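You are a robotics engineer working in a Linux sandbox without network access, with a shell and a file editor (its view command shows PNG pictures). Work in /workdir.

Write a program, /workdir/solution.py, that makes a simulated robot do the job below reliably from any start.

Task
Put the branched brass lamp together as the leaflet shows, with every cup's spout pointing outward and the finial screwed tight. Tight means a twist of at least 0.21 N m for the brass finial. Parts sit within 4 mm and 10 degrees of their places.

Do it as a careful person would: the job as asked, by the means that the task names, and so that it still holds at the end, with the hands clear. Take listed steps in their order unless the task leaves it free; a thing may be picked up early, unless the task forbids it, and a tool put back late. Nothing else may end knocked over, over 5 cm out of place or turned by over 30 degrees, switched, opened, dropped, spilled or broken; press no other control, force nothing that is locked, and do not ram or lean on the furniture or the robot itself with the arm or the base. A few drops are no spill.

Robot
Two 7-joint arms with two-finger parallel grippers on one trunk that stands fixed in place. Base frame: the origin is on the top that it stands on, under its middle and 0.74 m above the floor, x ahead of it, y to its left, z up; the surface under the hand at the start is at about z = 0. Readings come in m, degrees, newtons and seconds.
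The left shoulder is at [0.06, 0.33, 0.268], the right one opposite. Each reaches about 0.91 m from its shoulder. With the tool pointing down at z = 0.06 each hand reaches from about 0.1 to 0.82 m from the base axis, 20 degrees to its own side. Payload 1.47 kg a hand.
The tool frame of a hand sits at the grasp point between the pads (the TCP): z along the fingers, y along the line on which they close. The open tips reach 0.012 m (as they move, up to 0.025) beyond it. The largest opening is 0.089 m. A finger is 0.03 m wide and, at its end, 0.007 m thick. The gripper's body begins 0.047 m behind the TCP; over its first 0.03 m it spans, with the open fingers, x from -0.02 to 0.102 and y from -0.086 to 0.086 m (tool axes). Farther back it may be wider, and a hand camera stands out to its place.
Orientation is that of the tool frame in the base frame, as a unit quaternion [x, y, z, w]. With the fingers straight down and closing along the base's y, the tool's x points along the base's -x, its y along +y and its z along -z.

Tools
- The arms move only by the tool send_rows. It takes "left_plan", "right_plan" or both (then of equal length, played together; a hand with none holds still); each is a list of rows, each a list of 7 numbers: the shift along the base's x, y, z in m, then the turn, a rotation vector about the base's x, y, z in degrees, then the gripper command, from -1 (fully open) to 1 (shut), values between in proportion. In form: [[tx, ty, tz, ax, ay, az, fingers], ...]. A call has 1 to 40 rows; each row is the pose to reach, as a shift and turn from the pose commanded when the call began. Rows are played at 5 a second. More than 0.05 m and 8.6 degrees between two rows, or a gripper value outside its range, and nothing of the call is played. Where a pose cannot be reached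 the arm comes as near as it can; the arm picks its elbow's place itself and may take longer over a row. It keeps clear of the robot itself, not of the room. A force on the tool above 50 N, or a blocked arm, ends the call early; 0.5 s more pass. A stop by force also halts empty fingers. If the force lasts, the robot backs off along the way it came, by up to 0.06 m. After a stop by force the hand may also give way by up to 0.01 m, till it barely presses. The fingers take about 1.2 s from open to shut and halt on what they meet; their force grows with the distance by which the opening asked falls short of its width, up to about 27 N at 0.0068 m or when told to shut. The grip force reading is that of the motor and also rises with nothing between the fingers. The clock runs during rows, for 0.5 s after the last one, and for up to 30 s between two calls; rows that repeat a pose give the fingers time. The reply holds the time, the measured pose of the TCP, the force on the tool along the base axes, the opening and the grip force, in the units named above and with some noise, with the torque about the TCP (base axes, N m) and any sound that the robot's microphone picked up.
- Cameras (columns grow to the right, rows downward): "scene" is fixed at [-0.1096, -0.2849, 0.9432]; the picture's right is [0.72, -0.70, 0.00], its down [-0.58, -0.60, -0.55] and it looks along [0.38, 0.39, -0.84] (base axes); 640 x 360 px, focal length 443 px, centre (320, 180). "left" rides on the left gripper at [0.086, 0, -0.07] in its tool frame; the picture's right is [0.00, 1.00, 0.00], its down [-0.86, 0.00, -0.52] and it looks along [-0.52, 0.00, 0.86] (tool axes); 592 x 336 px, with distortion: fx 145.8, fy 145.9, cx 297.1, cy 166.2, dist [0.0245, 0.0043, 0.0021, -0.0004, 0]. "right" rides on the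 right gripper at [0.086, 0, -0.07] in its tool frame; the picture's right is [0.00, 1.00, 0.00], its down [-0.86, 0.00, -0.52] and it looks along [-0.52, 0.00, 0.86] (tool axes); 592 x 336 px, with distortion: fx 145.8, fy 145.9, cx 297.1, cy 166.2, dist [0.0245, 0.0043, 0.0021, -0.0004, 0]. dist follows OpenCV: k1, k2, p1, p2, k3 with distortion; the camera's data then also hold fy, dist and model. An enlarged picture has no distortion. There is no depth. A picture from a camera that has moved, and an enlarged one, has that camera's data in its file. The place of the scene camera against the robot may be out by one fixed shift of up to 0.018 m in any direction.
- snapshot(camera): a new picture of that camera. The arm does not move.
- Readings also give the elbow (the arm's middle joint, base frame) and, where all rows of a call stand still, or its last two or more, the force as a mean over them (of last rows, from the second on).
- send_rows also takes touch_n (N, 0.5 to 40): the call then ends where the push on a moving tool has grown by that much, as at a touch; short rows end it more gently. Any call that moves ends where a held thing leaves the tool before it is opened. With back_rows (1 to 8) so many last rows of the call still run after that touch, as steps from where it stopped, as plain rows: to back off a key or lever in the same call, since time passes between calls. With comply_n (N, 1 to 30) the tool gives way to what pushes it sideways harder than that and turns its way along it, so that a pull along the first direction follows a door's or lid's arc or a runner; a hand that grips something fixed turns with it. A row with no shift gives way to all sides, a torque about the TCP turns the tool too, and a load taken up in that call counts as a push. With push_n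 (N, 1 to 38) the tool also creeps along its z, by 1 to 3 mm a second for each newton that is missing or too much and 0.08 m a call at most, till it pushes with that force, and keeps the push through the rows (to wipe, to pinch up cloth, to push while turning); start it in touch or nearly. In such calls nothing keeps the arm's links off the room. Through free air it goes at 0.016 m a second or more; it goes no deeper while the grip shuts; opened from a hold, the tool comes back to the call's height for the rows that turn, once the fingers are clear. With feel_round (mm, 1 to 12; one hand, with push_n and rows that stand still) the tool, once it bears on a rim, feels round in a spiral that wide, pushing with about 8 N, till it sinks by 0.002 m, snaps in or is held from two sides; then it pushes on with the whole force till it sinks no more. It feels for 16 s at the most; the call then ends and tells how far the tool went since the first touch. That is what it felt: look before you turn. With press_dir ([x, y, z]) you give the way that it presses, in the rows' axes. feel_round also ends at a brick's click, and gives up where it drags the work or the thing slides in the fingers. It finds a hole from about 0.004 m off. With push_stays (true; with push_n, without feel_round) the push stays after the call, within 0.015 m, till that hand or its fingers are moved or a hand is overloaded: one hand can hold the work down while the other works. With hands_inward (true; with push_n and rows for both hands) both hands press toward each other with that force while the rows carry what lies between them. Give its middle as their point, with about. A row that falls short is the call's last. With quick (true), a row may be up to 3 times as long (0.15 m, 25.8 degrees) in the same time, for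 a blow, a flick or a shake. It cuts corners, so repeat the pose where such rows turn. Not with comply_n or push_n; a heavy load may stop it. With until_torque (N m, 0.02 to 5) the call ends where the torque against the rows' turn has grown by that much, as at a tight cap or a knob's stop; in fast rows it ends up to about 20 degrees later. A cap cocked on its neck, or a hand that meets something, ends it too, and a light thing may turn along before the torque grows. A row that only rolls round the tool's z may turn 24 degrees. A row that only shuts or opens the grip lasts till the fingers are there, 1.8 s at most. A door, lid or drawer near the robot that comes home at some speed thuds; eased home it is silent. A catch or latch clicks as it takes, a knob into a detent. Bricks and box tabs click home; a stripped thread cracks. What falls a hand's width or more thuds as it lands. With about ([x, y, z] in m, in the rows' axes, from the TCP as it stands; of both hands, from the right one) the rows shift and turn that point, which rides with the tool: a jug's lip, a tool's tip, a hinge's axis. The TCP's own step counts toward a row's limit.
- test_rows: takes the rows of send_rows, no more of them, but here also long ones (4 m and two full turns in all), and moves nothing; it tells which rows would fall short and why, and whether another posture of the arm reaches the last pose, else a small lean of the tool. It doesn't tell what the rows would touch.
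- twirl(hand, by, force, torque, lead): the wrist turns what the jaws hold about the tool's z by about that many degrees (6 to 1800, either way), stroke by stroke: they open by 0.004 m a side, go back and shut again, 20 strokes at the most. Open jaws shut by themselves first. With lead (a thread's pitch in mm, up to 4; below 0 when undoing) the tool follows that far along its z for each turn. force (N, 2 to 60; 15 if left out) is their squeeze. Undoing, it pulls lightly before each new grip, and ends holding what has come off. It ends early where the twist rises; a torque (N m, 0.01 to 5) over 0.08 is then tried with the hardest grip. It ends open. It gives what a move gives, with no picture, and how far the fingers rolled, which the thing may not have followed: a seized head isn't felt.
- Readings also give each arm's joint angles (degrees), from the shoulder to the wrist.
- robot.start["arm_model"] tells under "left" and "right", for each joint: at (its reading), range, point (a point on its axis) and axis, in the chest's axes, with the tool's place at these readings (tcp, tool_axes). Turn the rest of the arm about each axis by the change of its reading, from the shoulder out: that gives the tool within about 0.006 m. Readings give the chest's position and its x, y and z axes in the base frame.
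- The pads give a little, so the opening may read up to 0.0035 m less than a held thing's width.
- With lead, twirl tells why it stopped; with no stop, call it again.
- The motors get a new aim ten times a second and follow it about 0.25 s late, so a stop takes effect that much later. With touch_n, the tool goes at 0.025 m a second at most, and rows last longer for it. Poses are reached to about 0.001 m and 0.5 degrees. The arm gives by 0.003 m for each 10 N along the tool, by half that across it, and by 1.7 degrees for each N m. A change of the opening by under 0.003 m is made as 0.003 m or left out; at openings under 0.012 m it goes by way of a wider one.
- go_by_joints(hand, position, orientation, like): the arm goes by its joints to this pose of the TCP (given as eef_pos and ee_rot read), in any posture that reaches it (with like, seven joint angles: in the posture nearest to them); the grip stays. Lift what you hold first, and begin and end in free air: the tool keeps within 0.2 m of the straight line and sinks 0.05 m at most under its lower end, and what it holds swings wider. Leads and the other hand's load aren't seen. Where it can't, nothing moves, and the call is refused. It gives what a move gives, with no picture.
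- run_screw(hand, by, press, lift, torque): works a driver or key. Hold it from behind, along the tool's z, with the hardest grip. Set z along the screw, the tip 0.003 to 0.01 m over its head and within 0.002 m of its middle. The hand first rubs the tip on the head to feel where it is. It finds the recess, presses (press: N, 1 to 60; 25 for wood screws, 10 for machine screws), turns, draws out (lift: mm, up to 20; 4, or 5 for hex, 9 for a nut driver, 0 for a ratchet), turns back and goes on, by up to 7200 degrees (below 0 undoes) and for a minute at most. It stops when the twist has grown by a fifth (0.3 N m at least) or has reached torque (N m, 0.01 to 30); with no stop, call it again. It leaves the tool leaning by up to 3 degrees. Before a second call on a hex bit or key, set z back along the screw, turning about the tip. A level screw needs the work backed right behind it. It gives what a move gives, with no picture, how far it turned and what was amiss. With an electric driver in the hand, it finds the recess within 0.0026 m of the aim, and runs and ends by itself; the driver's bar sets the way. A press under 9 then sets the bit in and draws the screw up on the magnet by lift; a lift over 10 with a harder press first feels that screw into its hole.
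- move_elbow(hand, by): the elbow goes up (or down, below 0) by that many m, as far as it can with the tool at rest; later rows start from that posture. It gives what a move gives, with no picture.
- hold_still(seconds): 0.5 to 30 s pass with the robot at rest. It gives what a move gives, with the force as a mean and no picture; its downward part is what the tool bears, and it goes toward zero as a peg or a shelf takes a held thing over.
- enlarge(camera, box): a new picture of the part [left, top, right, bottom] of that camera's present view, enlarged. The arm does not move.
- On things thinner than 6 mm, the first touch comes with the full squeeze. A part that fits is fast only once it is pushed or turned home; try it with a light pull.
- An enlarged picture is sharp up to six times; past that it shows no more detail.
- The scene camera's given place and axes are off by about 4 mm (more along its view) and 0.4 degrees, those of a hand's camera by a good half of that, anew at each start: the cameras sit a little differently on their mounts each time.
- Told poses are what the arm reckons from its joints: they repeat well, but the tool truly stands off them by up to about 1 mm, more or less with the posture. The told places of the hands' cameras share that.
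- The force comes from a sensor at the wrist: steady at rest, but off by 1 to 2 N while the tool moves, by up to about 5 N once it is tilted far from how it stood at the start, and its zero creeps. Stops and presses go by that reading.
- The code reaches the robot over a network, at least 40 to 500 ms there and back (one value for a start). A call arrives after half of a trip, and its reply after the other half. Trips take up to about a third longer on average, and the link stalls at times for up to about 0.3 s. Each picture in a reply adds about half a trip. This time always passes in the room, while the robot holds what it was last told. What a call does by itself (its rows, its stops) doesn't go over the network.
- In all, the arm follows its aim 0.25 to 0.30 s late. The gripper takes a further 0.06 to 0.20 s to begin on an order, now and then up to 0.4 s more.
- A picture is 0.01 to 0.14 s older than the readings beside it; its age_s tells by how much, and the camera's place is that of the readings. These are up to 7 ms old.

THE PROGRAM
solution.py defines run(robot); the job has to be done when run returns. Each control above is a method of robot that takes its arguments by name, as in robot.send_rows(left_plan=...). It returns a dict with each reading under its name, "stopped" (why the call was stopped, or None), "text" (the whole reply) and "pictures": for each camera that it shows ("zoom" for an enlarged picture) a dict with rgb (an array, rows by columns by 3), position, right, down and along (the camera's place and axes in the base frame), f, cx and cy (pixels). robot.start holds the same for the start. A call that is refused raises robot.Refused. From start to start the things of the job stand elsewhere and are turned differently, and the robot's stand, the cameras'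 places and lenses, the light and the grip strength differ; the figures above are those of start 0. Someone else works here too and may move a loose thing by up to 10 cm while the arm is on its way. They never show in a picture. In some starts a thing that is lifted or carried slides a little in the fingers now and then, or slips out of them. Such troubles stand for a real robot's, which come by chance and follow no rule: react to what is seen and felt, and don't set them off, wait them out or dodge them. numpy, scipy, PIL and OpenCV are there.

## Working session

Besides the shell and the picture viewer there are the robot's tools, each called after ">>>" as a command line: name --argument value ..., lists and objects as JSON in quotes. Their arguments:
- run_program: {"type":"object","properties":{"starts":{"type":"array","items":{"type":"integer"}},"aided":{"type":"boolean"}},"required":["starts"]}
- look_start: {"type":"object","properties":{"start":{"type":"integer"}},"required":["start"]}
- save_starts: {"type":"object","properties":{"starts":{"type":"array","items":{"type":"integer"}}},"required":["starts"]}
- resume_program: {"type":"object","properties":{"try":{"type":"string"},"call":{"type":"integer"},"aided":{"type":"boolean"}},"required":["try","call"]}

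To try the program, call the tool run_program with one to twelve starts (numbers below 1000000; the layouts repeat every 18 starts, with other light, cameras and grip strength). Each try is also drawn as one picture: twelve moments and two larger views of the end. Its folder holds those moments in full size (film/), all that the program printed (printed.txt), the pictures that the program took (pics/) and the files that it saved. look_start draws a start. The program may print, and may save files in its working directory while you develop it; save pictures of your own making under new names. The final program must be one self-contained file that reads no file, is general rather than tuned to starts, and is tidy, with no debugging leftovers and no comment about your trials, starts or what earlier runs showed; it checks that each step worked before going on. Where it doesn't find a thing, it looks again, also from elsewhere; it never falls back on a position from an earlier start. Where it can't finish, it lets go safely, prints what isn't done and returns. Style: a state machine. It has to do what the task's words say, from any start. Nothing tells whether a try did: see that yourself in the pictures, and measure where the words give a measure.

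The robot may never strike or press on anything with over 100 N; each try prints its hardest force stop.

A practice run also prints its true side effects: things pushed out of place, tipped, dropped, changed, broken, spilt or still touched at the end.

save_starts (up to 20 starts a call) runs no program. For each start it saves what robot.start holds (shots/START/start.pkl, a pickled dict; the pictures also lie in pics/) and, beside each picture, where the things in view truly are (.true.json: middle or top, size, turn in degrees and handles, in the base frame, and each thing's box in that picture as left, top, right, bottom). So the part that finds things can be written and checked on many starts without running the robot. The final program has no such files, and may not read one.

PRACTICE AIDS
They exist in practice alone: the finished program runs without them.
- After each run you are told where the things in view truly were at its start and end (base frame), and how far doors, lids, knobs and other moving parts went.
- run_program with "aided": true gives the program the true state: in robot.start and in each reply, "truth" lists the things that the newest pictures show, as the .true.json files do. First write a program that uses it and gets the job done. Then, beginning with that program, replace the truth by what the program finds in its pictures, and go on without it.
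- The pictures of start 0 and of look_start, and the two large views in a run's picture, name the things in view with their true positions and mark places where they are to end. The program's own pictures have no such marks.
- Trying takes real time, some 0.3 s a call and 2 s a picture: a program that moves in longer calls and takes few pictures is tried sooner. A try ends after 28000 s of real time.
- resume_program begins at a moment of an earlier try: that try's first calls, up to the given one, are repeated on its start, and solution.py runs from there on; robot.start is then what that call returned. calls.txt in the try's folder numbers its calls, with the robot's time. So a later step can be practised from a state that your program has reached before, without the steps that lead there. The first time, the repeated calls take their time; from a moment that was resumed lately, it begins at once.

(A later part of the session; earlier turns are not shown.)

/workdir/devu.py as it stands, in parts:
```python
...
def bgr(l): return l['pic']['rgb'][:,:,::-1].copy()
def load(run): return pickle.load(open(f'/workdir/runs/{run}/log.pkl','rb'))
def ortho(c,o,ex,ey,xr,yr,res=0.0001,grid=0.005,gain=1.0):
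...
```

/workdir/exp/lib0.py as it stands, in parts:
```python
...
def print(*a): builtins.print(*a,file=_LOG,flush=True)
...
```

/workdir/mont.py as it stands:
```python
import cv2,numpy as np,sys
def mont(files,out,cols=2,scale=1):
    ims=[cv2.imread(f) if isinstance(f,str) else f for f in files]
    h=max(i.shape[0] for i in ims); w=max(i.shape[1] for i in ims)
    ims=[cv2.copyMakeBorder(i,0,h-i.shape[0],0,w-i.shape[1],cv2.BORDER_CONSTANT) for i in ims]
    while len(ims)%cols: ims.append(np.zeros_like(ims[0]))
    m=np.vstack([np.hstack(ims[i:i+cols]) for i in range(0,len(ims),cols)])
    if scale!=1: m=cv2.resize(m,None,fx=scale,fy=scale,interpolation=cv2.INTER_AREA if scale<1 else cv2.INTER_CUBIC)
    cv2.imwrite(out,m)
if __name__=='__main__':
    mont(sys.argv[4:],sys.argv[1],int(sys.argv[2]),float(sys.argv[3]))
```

```bash
cd /workdir; grep -v '^jgo' $(ls -d runs/* | tail -1)/log.txt | cut -c1-200
```

```text
[]
thick t 19.4 [0.4341, 0.2649, 0.0438] F [0.5, 0.1, 0.6] M [-0.02, 0.12, 0.03] w 0.04 27.7 None
lifted t 23.4 [0.4338, 0.2653, 0.2998] F [0.4, -0.1, -3.8] M [0.01, 0.06, 0.0] w 0.04 28.2 None
shown t 30.7 [0.3303, 0.0502, 0.3936] F [0.2, -0.2, -3.9] M [0.03, 0.02, 0.0] w 0.04 28.3 None
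stopped: stopped in row 1 (left hand): the force on the tool changed by as much as was asked; the commanded pose now lies on the row's line, as far along as the tool got
[]
hub t 53.2 [0.4339, 0.36, 0.0314] F [0.4, -0.2, -0.6] M [-0.04, -0.05, 0.0] w 0.058 27.6 None
lifted t 57.3 [0.434, 0.3599, 0.2998] F [0.3, -0.3, -3.7] M [0.04, 0.04, 0.0] w 0.058 27.3 None
shown t 64.8 [0.3294, 0.0502, 0.3954] F [0.4, -0.1, -3.7] M [0.03, 0.06, 0.0] w 0.058 27.1 None
[]
slim t 86.8 [0.4305, 0.4504, 0.0649] F [0.3, 0.0, 0.2] M [0.02, 0.06, 0.01] w 0.0304 27.7 None
lifted t 90.6 [0.4315, 0.4491, 0.2998] F [0.3, -0.1, -1.9] M [0.01, 0.05, 0.0] w 0.0304 28.5 None
shown t 98.3 [0.3301, 0.0505, 0.4138] F [0.2, 0.0, -2.0] M [0.0, 0.02, -0.01] w 0.0304 27.7 None
[]
ring t 121.4 [0.3302, 0.2533, 0.0294] F [0.0, -0.1, 0.3] M [0.02, 0.0, 0.0] w 0.04 27.4 None
lifted t 125.6 [0.3296, 0.2532, 0.2998] F [-0.1, -0.1, -1.7] M [0.02, -0.01, -0.01] w 0.04 27.2 None
shown t 132.9 [0.3304, 0.0507, 0.3946] F [0.3, -0.1, -1.3] M [0.02, 0.05, -0.01] w 0.04 27.3 None
stopped: stopped in row 1 (left hand): the force on the tool changed by as much as was asked; the commanded pose now lies on the row's line, as far along as the tool got
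[]
cup t 157.6 [0.2575, 0.3238, 0.047] F [0.4, -0.2, -0.3] M [0.04, 0.06, 0.01] w 0.0416 27.4 None
lifted t 161.7 [0.2565, 0.3238, 0.3005] F [-0.1, -0.1, -0.7] M [0.03, -0.02, 0.0] w 0.0416 26.8 None
shown t 166.8 [0.3295, 0.0503, 0.4128] F [0.1, 0.3, -0.5] M [-0.04, 0.01, 0.0] w 0.0416 26.8 None
[]
dish t 196.7 [0.4226, -0.1503, 0.0416] F [-0.3, -0.3, 0.1] M [0.04, -0.03, 0.0] w 0.0236 28.2 None
lifted t 200.9 [0.4218, -0.15, 0.2998] F [0.0, -0.2, -2.2] M [0.02, -0.01, 0.0] w 0.0236 27.9 None
shown t 207.8 [0.3306, -0.0504, 0.4052] F [0.0, -0.2, -2.5] M [0.02, -0.01, -0.01] w 0.0236 28.0 None
stopped: stopped in row 1 (right hand): the force on the tool changed by as much as was asked; the commanded pose now lies on the row's line, as far along as the tool got
[]
bead t 231.3 [0.438, -0.2549, 0.0317] F [-0.1, -0.3, 0.2] M [0.04, -0.03, 0.01] w 0.0276 27.6 None
lifted t 235.4 [0.4376, -0.2549, 0.3001] F [-0.2, -0.3, -0.6] M [0.05, -0.04, 0.0] w 0.0276 28.0 None
shown t 244.2 [0.33, -0.049, 0.3963] F [-0.1, -0.4, -0.6] M [0.06, -0.02, 0.0] w 0.0276 27.8 None
[]
finial t 265.3 [0.4385, -0.3252, 0.037] F [-0.1, -0.5, 0.4] M [0.07, -0.03, 0.0] w 0.0316 27.8 None
lifted t 269.3 [0.4371, -0.3245, 0.2999] F [-0.1, -0.3, -1.6] M [0.05, -0.01, 0.0] w 0.0316 27.7 None
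shown t 278.3 [0.3301, -0.05, 0.386] F [-0.2, -0.4, -1.7] M [0.06, -0.02, 0.0] w 0.0316 27.6 None
stopped: stopped in row 1 (right hand): the force on the tool changed by as much as was asked; the commanded pose now lies on the row's line, as far along as the tool got
[]
cup t 303.5 [0.2601, -0.1222, 0.048] F [-0.1, -0.4, 0.5] M [0.04, -0.01, 0.01] w 0.0416 27.4 None
lifted t 307.5 [0.2599, -0.1222, 0.2996] F [-0.2, -0.4, -0.4] M [0.07, -0.03, 0.0] w 0.0416 27.3 None
shown t 312.3 [0.33, -0.0503, 0.4116] F [-0.2, -0.2, -0.8] M [0.03, -0.03, 0.0] w 0.0416 26.9 None
stopped: stopped in row 1 (right hand): the force on the tool changed by as much as was asked; the commanded pose now lies on the row's line, as far along as the tool got
  short right [-0.0009  0.0001  0.0091] 0.1 [42.0, -14.4, 4.8, 165.2, 2.3, 29.4, 44.7]
real 193.86376810073853
```

```bash
cd /workdir; python3 - <<'E'
from devu import *
L=load('007_start5')
D={}
for l in L: D.setdefault(l['tag'],l)
def cr(l): return cv2.resize(np.clip(bgr(l)[::-1,::-1][:,96:496]*1.4,0,255).astype(np.uint8),None,fx=1,fy=1)
names=['thick','hub','slim','ring','cup','dish','bead','finial']
ims=[cr(D[n+' '+t]) for grp in (names[:4],names[4:]) for t in ('side','below') for n in grp]
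mont(ims,'m0.png',4)
mont([bgr(D[n+' own']) for n in names]+[bgr(D['rod'])],'m1.png',3,0.8)
E
```

```text
(no output)
```

View /workdir/m0.png

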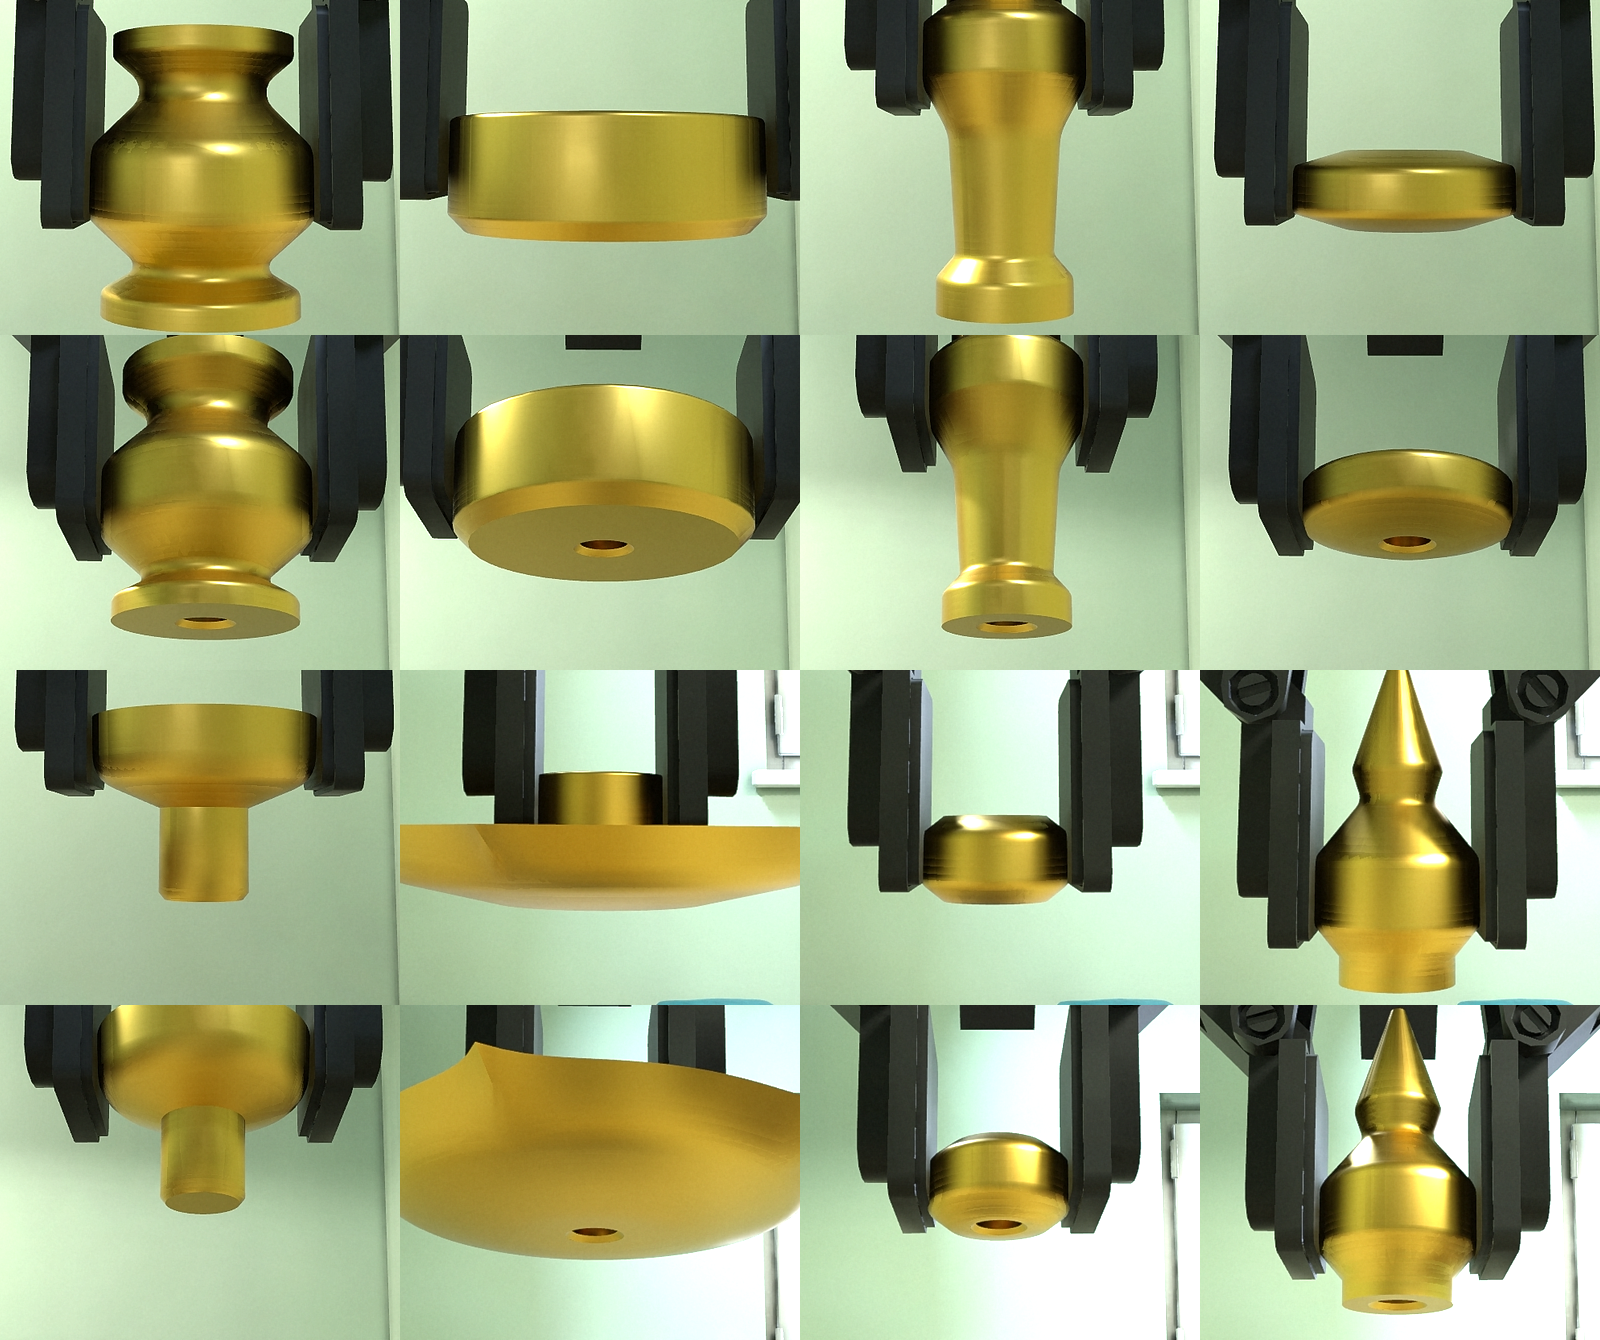

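View /workdir/m1.png

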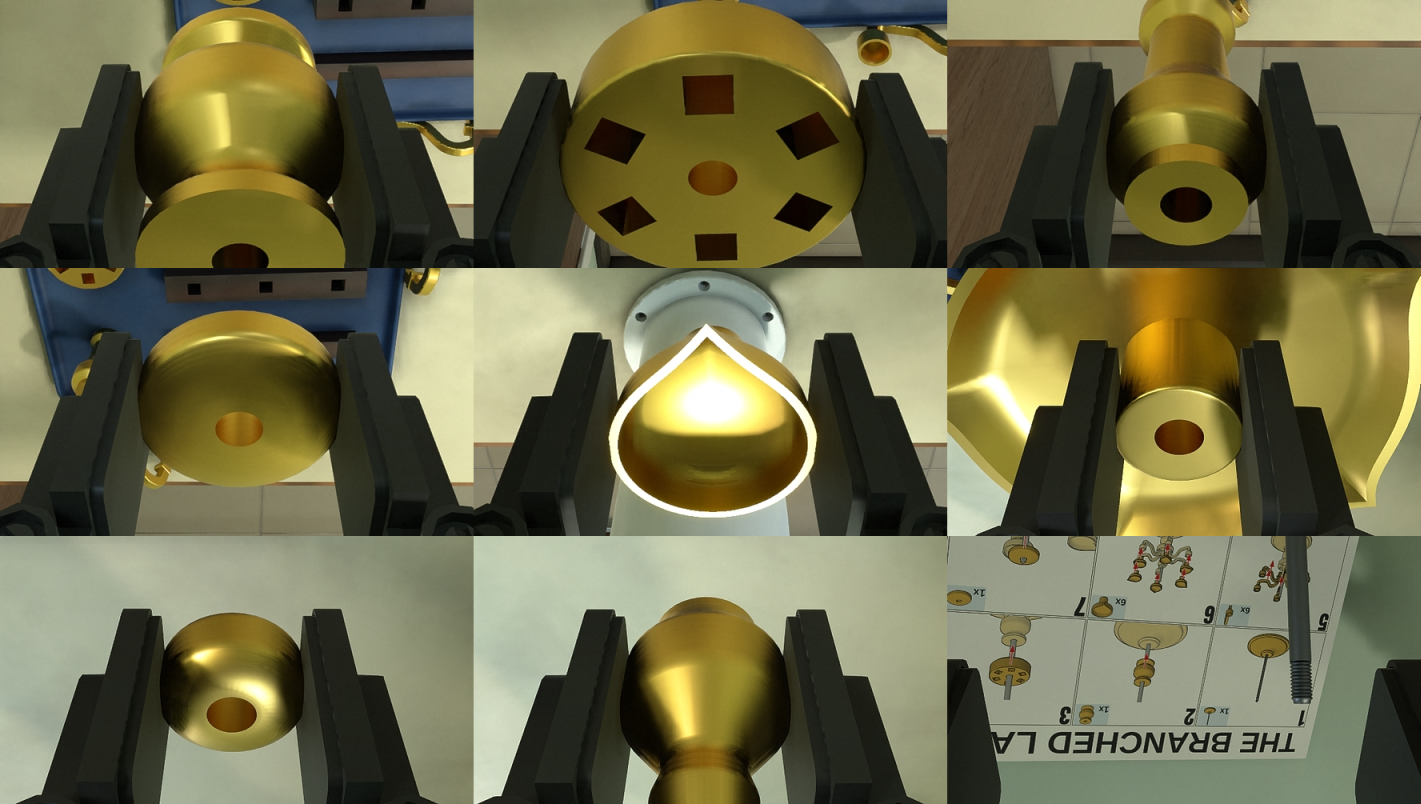

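```bash
cd /workdir; python3 - <<'E'
from devu import *
from scipy.spatial.transform import Rotation as Rot
L=load('007_start5')
D={}
for l in L: D.setdefault(l['tag'],l)
names=['thick','hub','slim','ring','cup','dish','bead','finial']
zg=dict(thick=.0438,hub=.0314,slim=.0649,ring=.0294,cup=.047,dish=.0416,bead=.0317,finial=.037)
ims=[]
for n in names:
    l=D[n+' side']; h='left' if l['hand']=='right' else 'right'
    p=np.array(l['r'][h+'_eef_pos'])-[0,0,zg[n]-0.004]
    print(n,(l['pic']['position']-p))
    w={'hub':.033,'dish':.056}.get(n,.024)
    ims.append(ortho(l['pic'],p,[1,0,0],[0,0,1],(-w-.003,w+.003),(-.006,.066),0.0001,0.005,1.4))
a=np.hstack([ims[0],ims[2],ims[7]]); cv2.imwrite('m0.png',a)
mont([np.hstack([ims[1],ims[3],ims[4]])[250:],np.hstack([ims[5],ims[6]])[330:]],'m1.png',1)
E
```

```text
thick [ 0.0015 -0.169   0.0267]
hub [ 0.0006 -0.1693  0.012 ]
slim [ 0.0013 -0.1692  0.0265]
ring [ 0.0012 -0.1691  0.012 ]
cup [ 0.0014 -0.1693  0.0121]
dish [0.0007 0.1693 0.0108]
bead [-0.0003  0.1705  0.011 ]
finial [-0.0001  0.1694  0.0262]
```

View /workdir/m0.png

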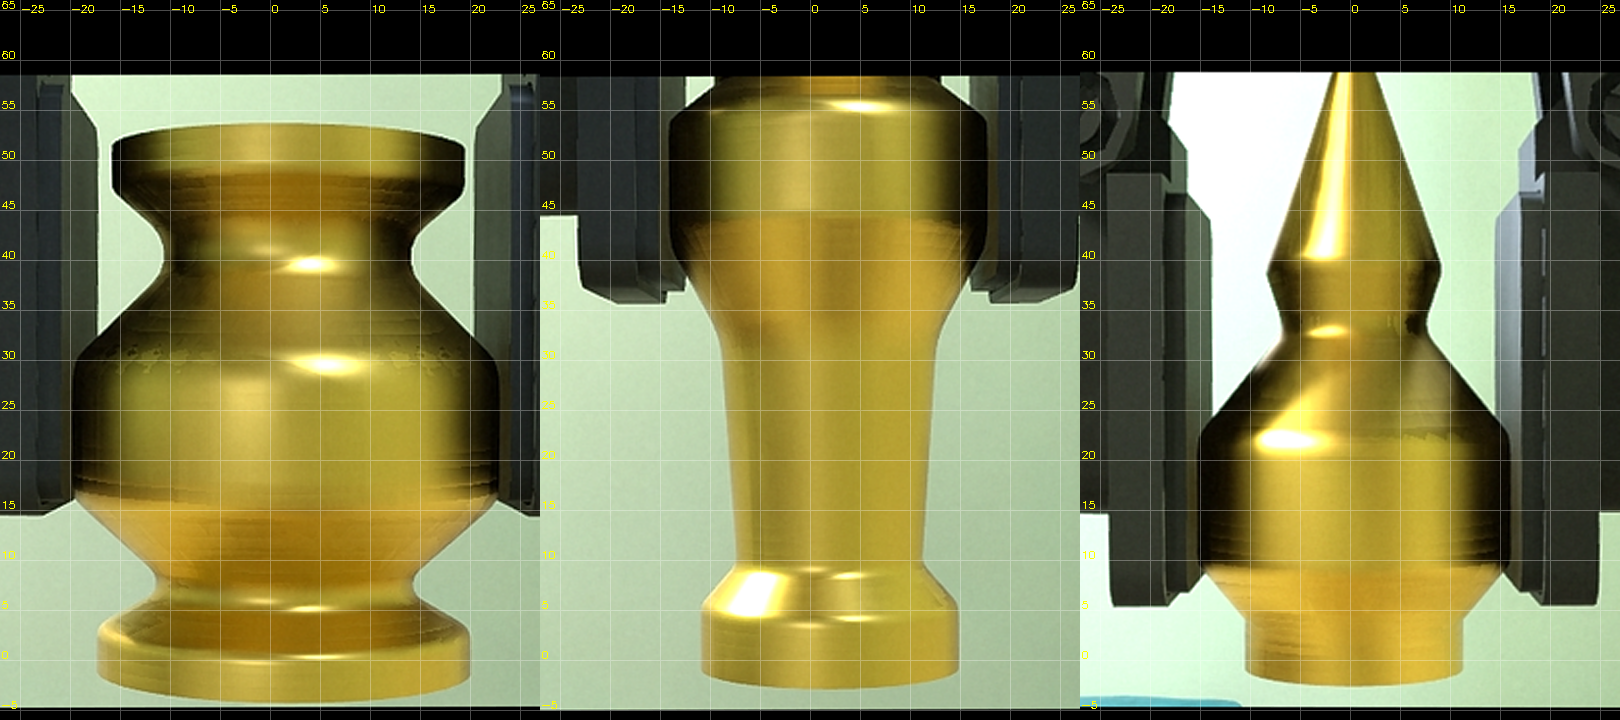

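View /workdir/m1.png

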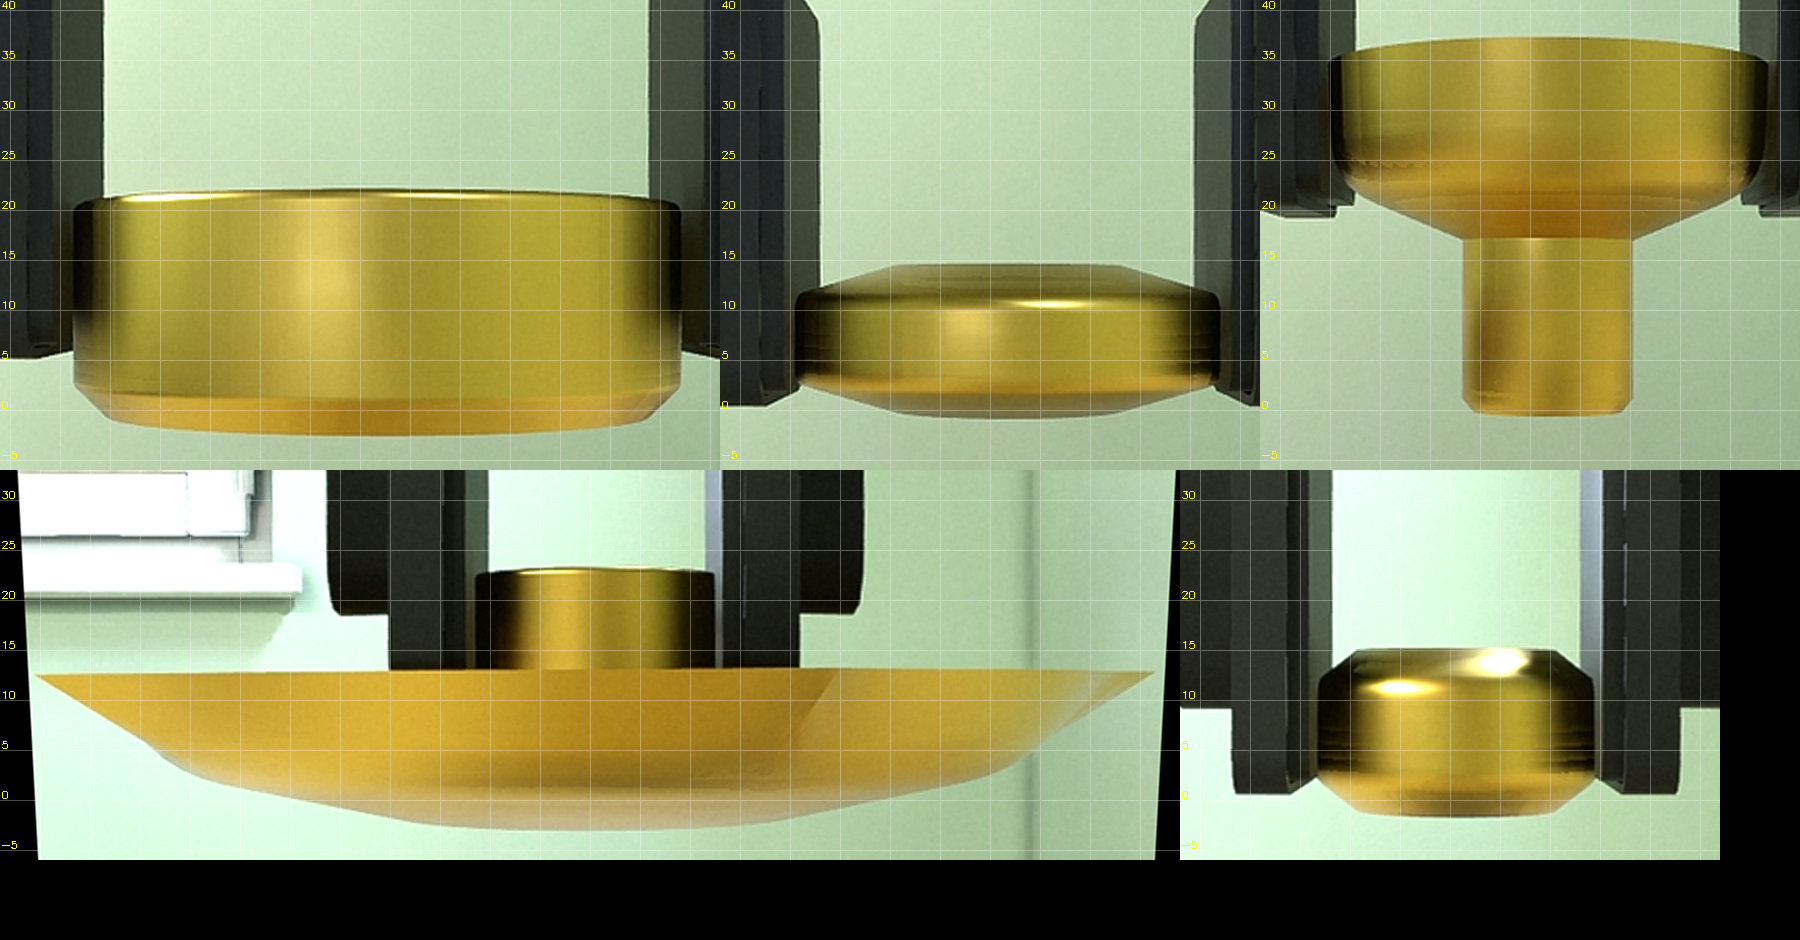

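```bash
cd /workdir; cat > src/10_geometry.py <<'E'
import cv2
import numpy as np
from scipy.spatial.transform import Rotation

MM = 0.001
EX, EY, UP = np.eye(3)


# ---------------------------------------------------------------- geometry

def unit(v):
    v = np.asarray(v, float)
    return v / np.maximum(np.linalg.norm(v, axis=-1, keepdims=True), 1e-12)


def turn(axis, degrees):
    return Rotation.from_rotvec(unit(axis) * np.radians(degrees)).as_matrix()


def heading(v):
    return float(np.degrees(np.arctan2(v[1], v[0])))


def towards(degrees):
    return turn(UP, degrees)[:, 0]


def wrap(degrees):
    return (degrees + 180.0) % 360.0 - 180.0


def angle(a, b):
    return float(np.degrees(np.arccos(np.clip(unit(a) @ unit(b), -1, 1))))


def swing(a, b):
    """The smallest rotation that takes direction a to direction b."""
    axis = np.cross(a, b)
    if np.linalg.norm(axis) < 1e-9:
        axis = np.cross(a, EX if abs(unit(a)[0]) < 0.9 else EY)
    return turn(axis, angle(a, b))


def level(v):
    return np.asarray(v, float) * [1, 1, 0]


class Pose:
    """A rigid transform: position p and rotation matrix R."""

    def __init__(self, p=(0, 0, 0), R=np.eye(3)):
        self.p = np.array(p, float)
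        self.R = np.array(R, float)

    def __call__(self, points):
        return np.asarray(points) @ self.R.T + self.p

    def __mul__(self, other):
        return Pose(self(other.p), self.R @ other.R)

    def inv(self):
        return Pose(-self.R.T @ self.p, self.R.T)

    def shifted(self, by):
        return Pose(self.p + by, self.R)

    def turned(self, R, about):
        return Pose(R @ (self.p - about) + about, R @ self.R)

    def degrees_to(self, other):
        return float(np.degrees(Rotation.from_matrix(other.R @ self.R.T).magnitude()))

    @property
    def tilt(self):
        return angle(self.R[:, 2], UP)

    @property
    def yaw(self):
        return heading(self.R[:, 0])


E
cat > src/20_mesh.py <<'E'
# ---------------------------------------------------------------- shapes

def loft(rings):
    """Vertices and triangles of a capped tube through closed rings of points (mm)."""
    rings = np.asarray(rings, float)
    count, n = rings.shape[:2]
    points = np.vstack([rings.reshape(-1, 3), rings[0].mean(0), rings[-1].mean(0)]) * MM
    a = np.arange(n)
    b = (a + 1) % n
    faces = [np.c_[b, a, np.full(n, count * n)],
             np.c_[a + (count - 1) * n, b + (count - 1) * n, np.full(n, count * n + 1)]]
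    for k in np.arange(count - 1) * n:
        faces += [np.c_[k + a, k + b, k + n + b], np.c_[k + a, k + n + b, k + n + a]]
    faces = np.vstack(faces)
    if np.linalg.det(points[faces]).sum() < 0:
        faces = faces[:, ::-1]
    return points, faces


def lathe(profile, n=40, at=(0, 0), bulge=None):
    """A body turned about z from (radius, height) pairs; bulge(angle, r, z) adds to the radius."""
    a = np.arange(n) * 2 * np.pi / n
    rings = []
    for r, z in profile:
        radius = r + (bulge(a, r, z) if bulge else 0)
        rings.append(np.c_[at[0] + radius * np.cos(a), at[1] + radius * np.sin(a), np.full(n, z)])
    return loft(rings)


def box(x, y, z):
    return loft([[(x[0], y[0], h), (x[1], y[0], h), (x[1], y[1], h), (x[0], y[1], h)] for h in z])


class Shape:
    """A triangle mesh that can tell which of its edges show in a picture."""

    def __init__(self, pieces, openings=(), crease=55):
        starts = np.cumsum([0] + [len(p) for p, _ in pieces])
        self.points = np.vstack([p for p, _ in pieces])
        self.faces = np.vstack([f + s for (_, f), s in zip(pieces, starts)])
        corners = self.points[self.faces]
        self.normals = unit(np.cross(corners[:, 1] - corners[:, 0], corners[:, 2] - corners[:, 0]))
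        sides = np.sort(self.faces[:, [0, 1, 1, 2, 2, 0]].reshape(-1, 2), axis=1)
        order = np.lexsort(sides.T)
        self.edges = sides[order[::2]]
        first, second = order[::2] // 3, order[1::2] // 3
        self.flanks = np.stack([self.normals[first], self.normals[second]], 1)
        self.convex = np.einsum('ij,ij->i', self.normals[first],
                                corners[second].mean(1) - corners[first].mean(1)) < 0
        bend = np.einsum('ij,ij->i', self.flanks[:, 0], self.flanks[:, 1])
        self.sharp = self.convex & (bend < np.cos(np.radians(crease)))
        for outline in openings:
            n = len(outline)
            ring = len(self.points) + np.arange(n)
            self.points = np.vstack([self.points, np.asarray(outline) * MM])
            self.edges = np.vstack([self.edges, np.c_[ring, np.roll(ring, -1)]])
            self.flanks = np.concatenate([self.flanks, np.tile(UP, (n, 2, 1))])
            self.convex = np.r_[self.convex, np.ones(n, bool)]
            self.sharp = np.r_[self.sharp, np.ones(n, bool)]
        self.middle = (self.points.min(0) + self.points.max(0)) / 2
        self.radius = np.linalg.norm(self.points - self.middle, axis=1).max()

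    def outline(self, eye, spacing):
        """Evenly spaced samples (edge number, share along it) of the edges that show from eye."""
        a, b = self.points[self.edges[:, 0]], self.points[self.edges[:, 1]]
        sight = unit(eye - (a + b) / 2)
        facing = np.einsum('ijk,ik->ij', self.flanks, sight)
        rim = self.convex & (facing[:, 0] * facing[:, 1] < 0)
        shown = np.flatnonzero(rim | (self.sharp & (facing.min(1) > 0.1)))
        length = np.linalg.norm(np.cross(b - a, sight)[shown], axis=1)
        ends = np.cumsum(length)
        at = np.arange(spacing / 2, ends[-1], spacing)
        k = np.searchsorted(ends, at)
        return shown[k], 1 - (ends[k] - at) / length[k], rim[shown[k]]

    def cloud(self, spacing):
        """Points spread over the surface, about spacing apart."""
        corners = self.points[self.faces]
        area = np.linalg.norm(np.cross(corners[:, 1] - corners[:, 0], corners[:, 2] - corners[:, 0]), axis=1) / 2
        rng = np.random.default_rng(0)
        count = int(8 * area.sum() / spacing ** 2)
        picked = corners[rng.choice(len(area), count, p=area / area.sum())]
        points = np.einsum('ij,ijk->ik', rng.dirichlet(np.ones(3), count), picked)
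        return points[np.unique(np.round(points / spacing), axis=0, return_index=True)[1]]


E
cat > src/40_vision.py <<'E'
# ---------------------------------------------------------------- pictures

class View:
    """An undistorted picture with the pose of its camera (x right, y down, z along)."""

    def __init__(self, picture, camera, beside=()):
        self.rgb = np.asarray(picture['rgb'])
        self.f = float(picture['f'])
        self.centre = np.array([picture['cx'], picture['cy']], float) - 0.5
        self.camera = camera
        self.beside = list(beside)
        self.size = np.array(self.rgb.shape[1::-1])
        smooth = cv2.GaussianBlur(self.rgb.astype(np.float32), (0, 0), 0.9)
        self.tone = np.log(smooth + 14)

    def project(self, points):
        q = (np.asarray(points) - self.camera.p) @ self.camera.R
        depth = np.maximum(q[..., 2], 1e-3)
        return self.f * q[..., :2] / depth[..., None] + self.centre, depth

    def inside(self, pixels, margin=0):
        return np.all((pixels >= margin) & (pixels <= self.size - 1 - margin), axis=-1)

    def ray(self, pixels):
        q = (np.asarray(pixels, float) - self.centre) / self.f
        return unit(np.concatenate([q, np.ones_like(q[..., :1])], -1) @ self.camera.R.T)

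    def on_level(self, pixels, z):
        ray = self.ray(pixels)
        return self.camera.p + ray * ((z - self.camera.p[2]) / ray[..., 2:])

    def hidden(self, points, shape, pose, slack=0.0012):
        """Which points have the shape between them and the camera."""
        pixels, depth = self.project(points)
        corners = pose(shape.points)[shape.faces]
        front = np.einsum('ij,ij->i', shape.normals @ pose.R.T, self.camera.p - corners[:, 0]) > 0
        flat, far = self.project(corners[front])
        keep = far.min(1) > 0.002
        flat, far = flat[keep], far[keep]
        low, high = flat.min(1), flat.max(1)
        i, t = np.nonzero((pixels[:, None, 0] >= low[:, 0]) & (pixels[:, None, 0] <= high[:, 0])
                          & (pixels[:, None, 1] >= low[:, 1]) & (pixels[:, None, 1] <= high[:, 1]))
        d = flat[t] - pixels[i, None]
        e = np.roll(d, -1, axis=1)
        share = np.roll(d[..., 0] * e[..., 1] - d[..., 1] * e[..., 0], -1, axis=1)
        total = share.sum(1, keepdims=True)
        share = share / np.where(np.abs(total) < 1e-9, np.inf, total)
        covered = (share.min(1) > 1e-6) & ((share / far[t]).sum(1) * (depth[i] - slack) > 1)
        result = np.zeros(len(pixels), bool)
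        result[i[covered]] = True
        return result


class Edges:
    """The edges that a shape at a pose should show in a view, and the true ones near each."""

    CHOICES = 6

    def __init__(self, view, shape, pose, reach, others=(), count=260):
        eye = pose.inv()(view.camera.p)
        self.scale = view.f / max(view.project(pose(shape.middle))[1], 0.03)
        spacing = max(3.0 / self.scale, 12 * shape.radius / count)
        edge, share, rim = shape.outline(eye, spacing)
        ends = pose(shape.points[shape.edges[edge]])
        points = ends[:, 0] + share[:, None] * (ends[:, 1] - ends[:, 0])
        pixels, depth = view.project(points)
        along = unit(view.project(points + 1e-4 * unit(ends[:, 1] - ends[:, 0]))[0] - pixels)
        normal = np.c_[along[:, 1], -along[:, 0]]
        outward = view.project(points + 1e-4 * shape.flanks[edge].sum(1) @ pose.R.T)[0] - pixels
        normal *= np.where(np.einsum('ij,ij->i', normal, outward) < 0, -1, 1)[:, None]
        keep = np.flatnonzero(view.inside(pixels, 4) & (depth > 0.02))
        for other, place in [(shape, pose), *others, *view.beside]:
            if len(keep):
                keep = keep[~view.hidden(points[keep], other, place)]
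        self.view, self.edge, self.share, self.rim = view, edge[keep], share[keep], rim[keep]
        self.points, self.pixels, self.normal = points[keep], pixels[keep], normal[keep]
        q = (self.pixels - view.centre) / view.f
        self.pull = (np.c_[self.normal, -np.einsum('ij,ij->i', self.normal, q)]
                     @ view.camera.R.T) * (view.f / depth[keep])[:, None]
        self.offset = np.zeros((len(keep), self.CHOICES))
        self.strength = np.zeros((len(keep), self.CHOICES))
        if len(keep):
            self.search(int(np.clip(reach * self.scale, 5, 70)))

    def search(self, reach):
        steps = np.arange(-reach - 2, reach + 3)
        along = np.c_[-self.normal[:, 1], self.normal[:, 0]]
        line = self.pixels[:, None] + steps[:, None] * self.normal[:, None]
        tone = 0
        for side in (-2, 0, 2):
            at = (line + side * along[:, None]).astype(np.float32)
            tone = tone + cv2.remap(self.view.tone, at, None, cv2.INTER_LINEAR,
                                    borderMode=cv2.BORDER_REPLICATE) / 3
        slope = (tone[:, 2:] - tone[:, :-2]) / 2
        grey = slope.mean(2)
        change = np.sqrt(grey ** 2 + 3 * ((slope - grey[..., None]) ** 2).mean(2))
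        before, here, after = change[:, :-2], change[:, 1:-1], change[:, 2:]
        peak = np.where((here >= before) & (here > after), np.maximum(here - 0.012, 0), 0)
        exact = steps[2:-2] + np.clip(0.5 * (before - after) / np.minimum(before - 2 * here + after, -1e-9), -1, 1)
        best = np.argsort(-peak, axis=1)[:, :self.CHOICES]
        self.offset = np.take_along_axis(exact, best, 1)
        peak = np.take_along_axis(peak, best, 1)
        self.strength = peak / (peak + 0.035)


class Fit:
    """The result of fitting a shape: its pose, and the share of its edges that were found."""

    def __init__(self, pose, found, count, spread):
        self.pose, self.found, self.count, self.spread = pose, found, count, spread


def spread(shift, degrees, axes=np.eye(3)):
    """How far a guessed pose may be off: a matrix that takes unit noise to a shift and a turn."""
    result = np.zeros((6, 6))
    result[:3, :3] = axes * np.maximum(np.broadcast_to(shift, 3), 1e-6)
    result[3:, 3:] = axes * np.radians(np.maximum(np.broadcast_to(degrees, 3), 1e-3))
    return result


def fit(views, shape, guess, doubt, others=(), pivot=None, tries=40, rounds=3):
    """Move a shape from a guessed pose, within the doubt about it, until its edges match the views."""
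    pivot = guess(shape.middle) if pivot is None else pivot
    lever = shape.radius + np.linalg.norm(pivot - guess(shape.middle))
    reach = 2.5 * (np.linalg.norm(doubt[:3], 2) + 0.5 * lever * np.linalg.norm(doubt[3:], 2))
    rng = np.random.default_rng(1)
    state, pose = np.zeros(6), guess
    for stage in range(rounds):
        sets = [Edges(view, shape, pose, reach, others) for view in views]
        sets = [s for s in sets if len(s.points)]
        count = sum(len(s.points) for s in sets)
        if count < 12:
            return Fit(guess, 0.0, count, doubt)
        about = pivot + (doubt @ state)[:3]
        J = np.vstack([np.c_[s.pull, np.cross(s.points - about, s.pull)] for s in sets]) @ doubt
        offset = np.vstack([s.offset for s in sets])
        strength = np.vstack([s.strength for s in sets])
        widest = max(reach * max(s.scale for s in sets) / 4, 1.5)
        starts = np.zeros((tries if stage == 0 else max(tries // 4, 1), 6))
        starts[1:] = rng.normal(size=starts[1:].shape)
        if stage:
            starts[1:] *= np.minimum(1, widest / np.maximum(np.sqrt((J ** 2).mean(0)), 1e-6))
        for width in np.geomspace(min(widest, 12), 1.0, 14):
            miss = offset - (starts @ J.T)[..., None]
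            weight = strength * np.exp(-0.5 * (miss / width) ** 2)
            weight /= weight.sum(2, keepdims=True) + 0.15
            trust = 0.25 / width ** 2
            normal = trust * (J.T * weight.sum(2)[:, None]) @ J + np.eye(6)
            force = trust * (weight * miss).sum(2) @ J - (state + starts)
            starts += np.linalg.solve(normal, force[..., None])[..., 0]
        miss = offset - (starts @ J.T)[..., None]
        match = (strength * np.exp(-0.5 * (miss / 1.3) ** 2)).max(2)
        best = np.argmax(match.sum(1) - 1.0 * ((state + starts) ** 2).sum(1))
        state = state + starts[best]
        step = doubt @ state
        pose = guess.turned(Rotation.from_rotvec(step[3:]).as_matrix(), pivot).shifted(step[:3])
        reach = max(reach / 3, 0.0012)
    left = doubt @ np.linalg.cholesky(np.linalg.inv(normal[best]))
    return Fit(pose, float((match[best] > 0.2).mean()), count, left)


E
cat > dev.py <<'E'
import glob,os,sys,time
for _f in sorted(glob.glob('/workdir/src/[0-9]*.py')): exec(compile(open(_f).read(),_f,'exec'))
import pickle
from mont import mont
np.set_printoptions(precision=4,suppress=True,linewidth=200)
def load(run,name='log.pkl'): return pickle.load(open(glob.glob(f'/workdir/runs/{run}*')[0]+'/'+name,'rb'))
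def told(pic):
    return Pose(pic['position'],Rotation.from_matrix(np.array([pic['right'],pic['down'],pic['along']]).T).as_matrix())
def draw(view,items,im=None,gain=1.3,up=1,others=()):
    if im is None:
        im=np.clip(view.rgb[:,:,::-1]*float(gain),0,255).astype(np.uint8)
        if up!=1: im=cv2.resize(im,None,fx=up,fy=up,interpolation=cv2.INTER_CUBIC)
    for shape,pose in items:
        e=Edges(view,shape,pose,0.001,others)
        ok=(e.strength*np.exp(-.5*(e.offset/1.3)**2)).max(1)>.2 if len(e.points) else []
        for p,k in zip(e.pixels,ok):
            cv2.circle(im,tuple(int(x) for x in np.round(((p+.5)*up-.5)*16)),16,(255,255,0) if k else (0,0,255),-1,cv2.LINE_AA,4)
    return im
E
cat > t1.py <<'E'
from dev import *
from scipy.optimize import least_squares
def hubshape(v=(20,4.25,4.6,29)):
    sq=[np.array([(v[0]+a*v[1],b*v[1],20) for a,b in((-1,-1),(1,-1),(1,1),(-1,1))])@turn(UP,60*k).T for k in range(6)]
    return Shape([lathe([(v[2],1.2),(v[2]+1.2,0),(v[3]-3,0),(v[3],3),(v[3],19.4),(v[3]-.6,20),(v[2],20),(v[2],1.3)],48)],sq)
L=[l for l in load('006') if l['tag']=='hub']
HUB=hubshape()
G=Pose([0.438,0.365,0.004],turn(UP,-90))
vs=[View(l['pic'],told(l['pic'])) for l in L]
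t=time.time()
fs=[fit([v],HUB,G,spread([.003,.003,.003],[.3,.3,1])) for v in vs]; print(time.time()-t)
print([round(f.found,2) for f in fs])
es=[Edges(v,HUB,f.pose,0.001) for v,f in zip(vs,fs)]
def resid(x,usef):
    sh=hubshape(np.array([20,4.25,4.6,29])+np.r_[x[10:13],0]); P=Pose(G.p+x[6:9]*MM,turn(UP,-90+x[9])); out=[]
    for v,e in zip(vs,es):
        k=np.argmax(e.strength*np.exp(-.5*(e.offset/1.5)**2),1); off=e.offset[np.arange(len(k)),k]; ok=(np.abs(off)<2.5)&(e.strength[np.arange(len(k)),k]>.3)
        en=P(sh.points[sh.edges[e.edge]]); pts=en[:,0]+e.share[:,None]*(en[:,1]-en[:,0])
        C=v.camera*Pose(x[:3]*MM,Rotation.from_rotvec(x[3:6],degrees=True).as_matrix())
        q=C.inv()(pts); px=v.f*(1+x[13]*usef/100)*q[:,:2]/q[:,2:]+v.centre
        out.append((((px-e.pixels)*e.normal).sum(1)-off)[ok])
    return out
for usef in (0,1):
    r=least_squares(lambda x:np.r_[np.concatenate(resid(x,usef)),x[13]*1e-3],np.zeros(14),loss='soft_l1',diff_step=None,x_scale=1.0)
    print('cam',r.x[:3],r.x[3:6],'hub',r.x[6:10],'shape',r.x[10:13],'f%',r.x[13]); print(np.round([np.sqrt(np.mean(o**2)) for o in resid(r.x,usef)],1))
mont([draw(vs[i],[(HUB,fs[i].pose)]) for i in (0,1,7,20,21,23)],'m0.png',3)
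E
python3 t1.py
```

```text
0.9934418201446533
[0.99, 1.0, 1.0, 0.99, 1.0, 0.99, 1.0, 0.98, 0.98, 0.97, 0.99, 1.0, 0.99, 1.0, 0.98, 0.98, 1.0, 0.99, 1.0, 1.0, 1.0, 0.99, 0.99, 0.98, 1.0, 0.99]
cam [-0.6327  3.3849  6.1888] [-0.0221  0.0053  0.2062] hub [-0.0247  0.6595 -0.3956 -0.0212] shape [-0.0046 -0.0555 -0.074 ] f% 0.0
[0.5 0.7 0.7 0.4 0.9 0.8 0.5 0.7 0.6 0.9 0.6 0.4 1.4 1.  1.  1.1 0.8 1.1 1.  1.  0.8 1.5 0.5 0.4 0.9 1.4]
cam [-0.6336  3.2366  6.665 ] [-0.0636  0.0055  0.2064] hub [-0.0249  0.6594 -0.4492 -0.0216] shape [-0.0043 -0.0549 -0.0756] f% -0.3002601029780671
[0.5 0.8 0.7 0.5 0.8 0.8 0.5 0.7 0.6 0.9 0.6 0.4 1.4 1.  0.9 1.1 0.8 1.1 1.  1.  0.8 1.5 0.5 0.4 0.9 1.4]
```

View /workdir/m0.png

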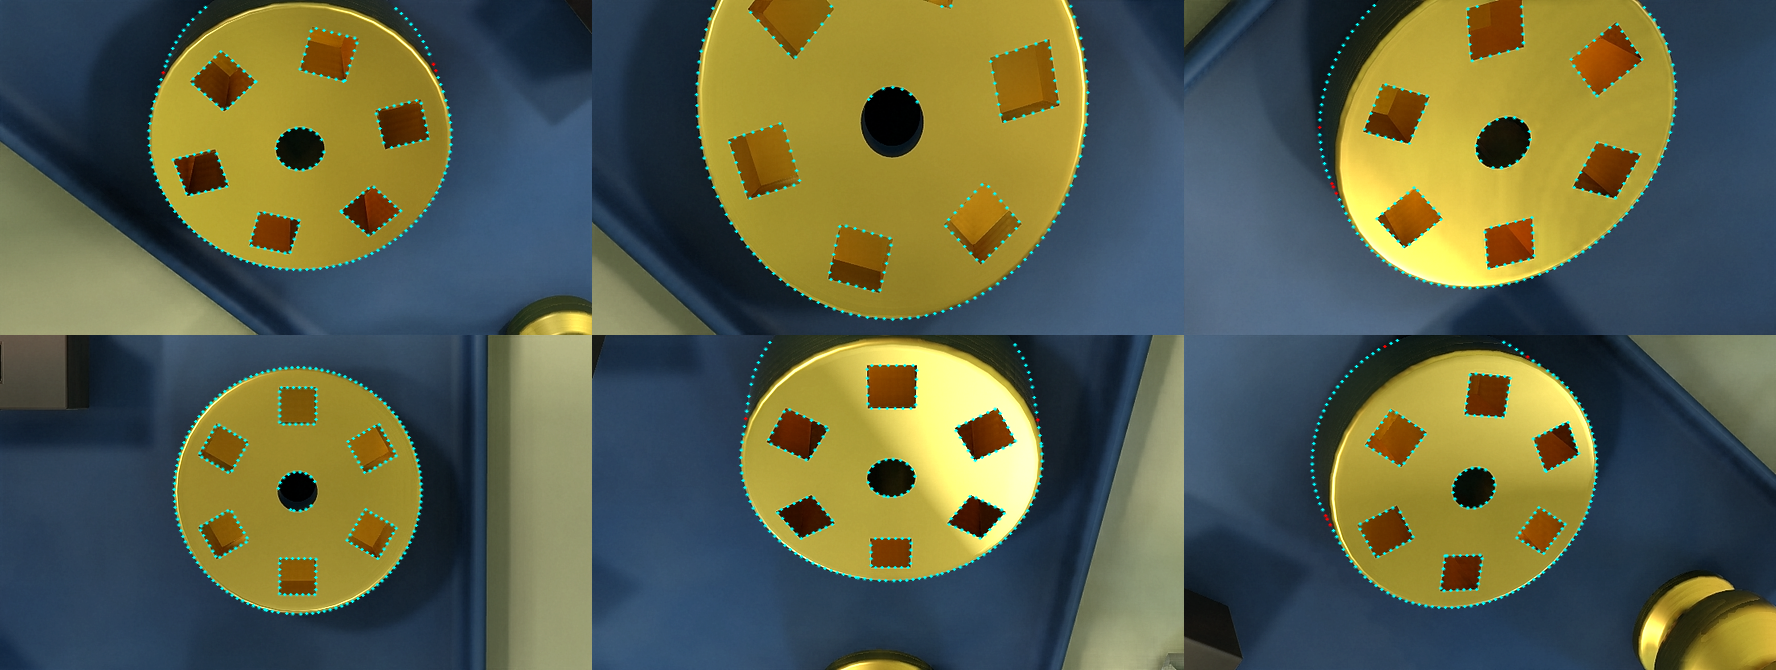

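```bash
cd /workdir; cat >> dev.py <<'E'
def ortho(view,o,ex,ey,xr,yr,res=0.0001,grid=0.005,gain=1.0):
    xs=np.arange(xr[0],xr[1],res); ys=np.arange(yr[1],yr[0],-res)
    P=np.array(o)+xs[None,:,None]*np.array(ex)+ys[:,None,None]*np.array(ey)
    uv=view.project(P)[0].astype(np.float32)
    im=cv2.remap(np.clip(view.rgb[:,:,::-1]*float(gain),0,255).astype(np.uint8),uv,None,cv2.INTER_CUBIC)
    if grid:
        ov=im.copy()
        for x in np.arange(np.ceil(xr[0]/grid),xr[1]/grid)*grid:
            u=int(round((x-xr[0])/res)); cv2.line(ov,(u,0),(u,im.shape[0]),(255,255,255),1)
            for I in (im,ov): cv2.putText(I,'%d'%round(x*1e3),(u+1,12),0,.35,(0,255,255),1)
        for y in np.arange(np.ceil(yr[0]/grid),yr[1]/grid)*grid:
            v=int(round((yr[1]-y)/res)); cv2.line(ov,(0,v),(im.shape[1],v),(255,255,255),1)
            for I in (im,ov): cv2.putText(I,'%d'%round(y*1e3),(1,v-2),0,.35,(0,255,255),1)
        im=cv2.addWeighted(im,.7,ov,.3,0)
    return im
def toolpose(l,h=None):
    h=h or l['hand']; return Pose(l['r'][h+'_eef_pos'],Rotation.from_quat(l['r'][h+'_ee_rot']).as_matrix())
E
cat > t2.py <<'E'
from dev import *
L=load('006')
C=Pose(np.array([-0.6327,3.3849,6.1888])*MM,Rotation.from_rotvec([-0.0221,0.0053,0.2062],degrees=True).as_matrix())
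M=[toolpose(l).inv()*told(l['pic']) for l in L]
print(np.mean([m.p for m in M],0)*1e3,np.std([m.p for m in M],0)*1e3); Rm=Rotation.from_matrix([m.R for m in M]).mean(); print(Rm.as_matrix(), np.std([(Rotation.from_matrix(m.R)*Rm.inv()).as_rotvec(degrees=True) for m in M],0))
M0=Pose(np.mean([m.p for m in M],0),Rm.as_matrix())
F=[l for l in L if l['tag']=='finger']
ims=[];raw=[]
for l in F:
    v=View(l['pic'],M0*C); w=l['r']['left_width']; s=1 if len(ims)%2 else -1
    ims.append(ortho(v,[0.015,s*w/2,0],[0,1,0],[0,0,1],(-.016,.016),(-.025,.03),0.0001,0.005,2.5)); print(w)
    raw.append(np.clip(v.rgb[:,:,::-1]*2.5,0,255).astype(np.uint8))
mont([np.hstack(ims),np.hstack([raw[0],raw[1],raw[5]])],'m0.png',1)
E
python3 t2.py
```

```text
[ 85.7951   0.2185 -69.783 ] [1.0209 0.7177 0.3895]
[[-0.0004 -0.856  -0.5169]
 [ 1.     -0.0003 -0.0003]
 [ 0.0001 -0.5169  0.856 ]] [0.0752 0.0823 0.0614]
0.0888
0.0888
0.06
0.06
0.0301
0.0301
```

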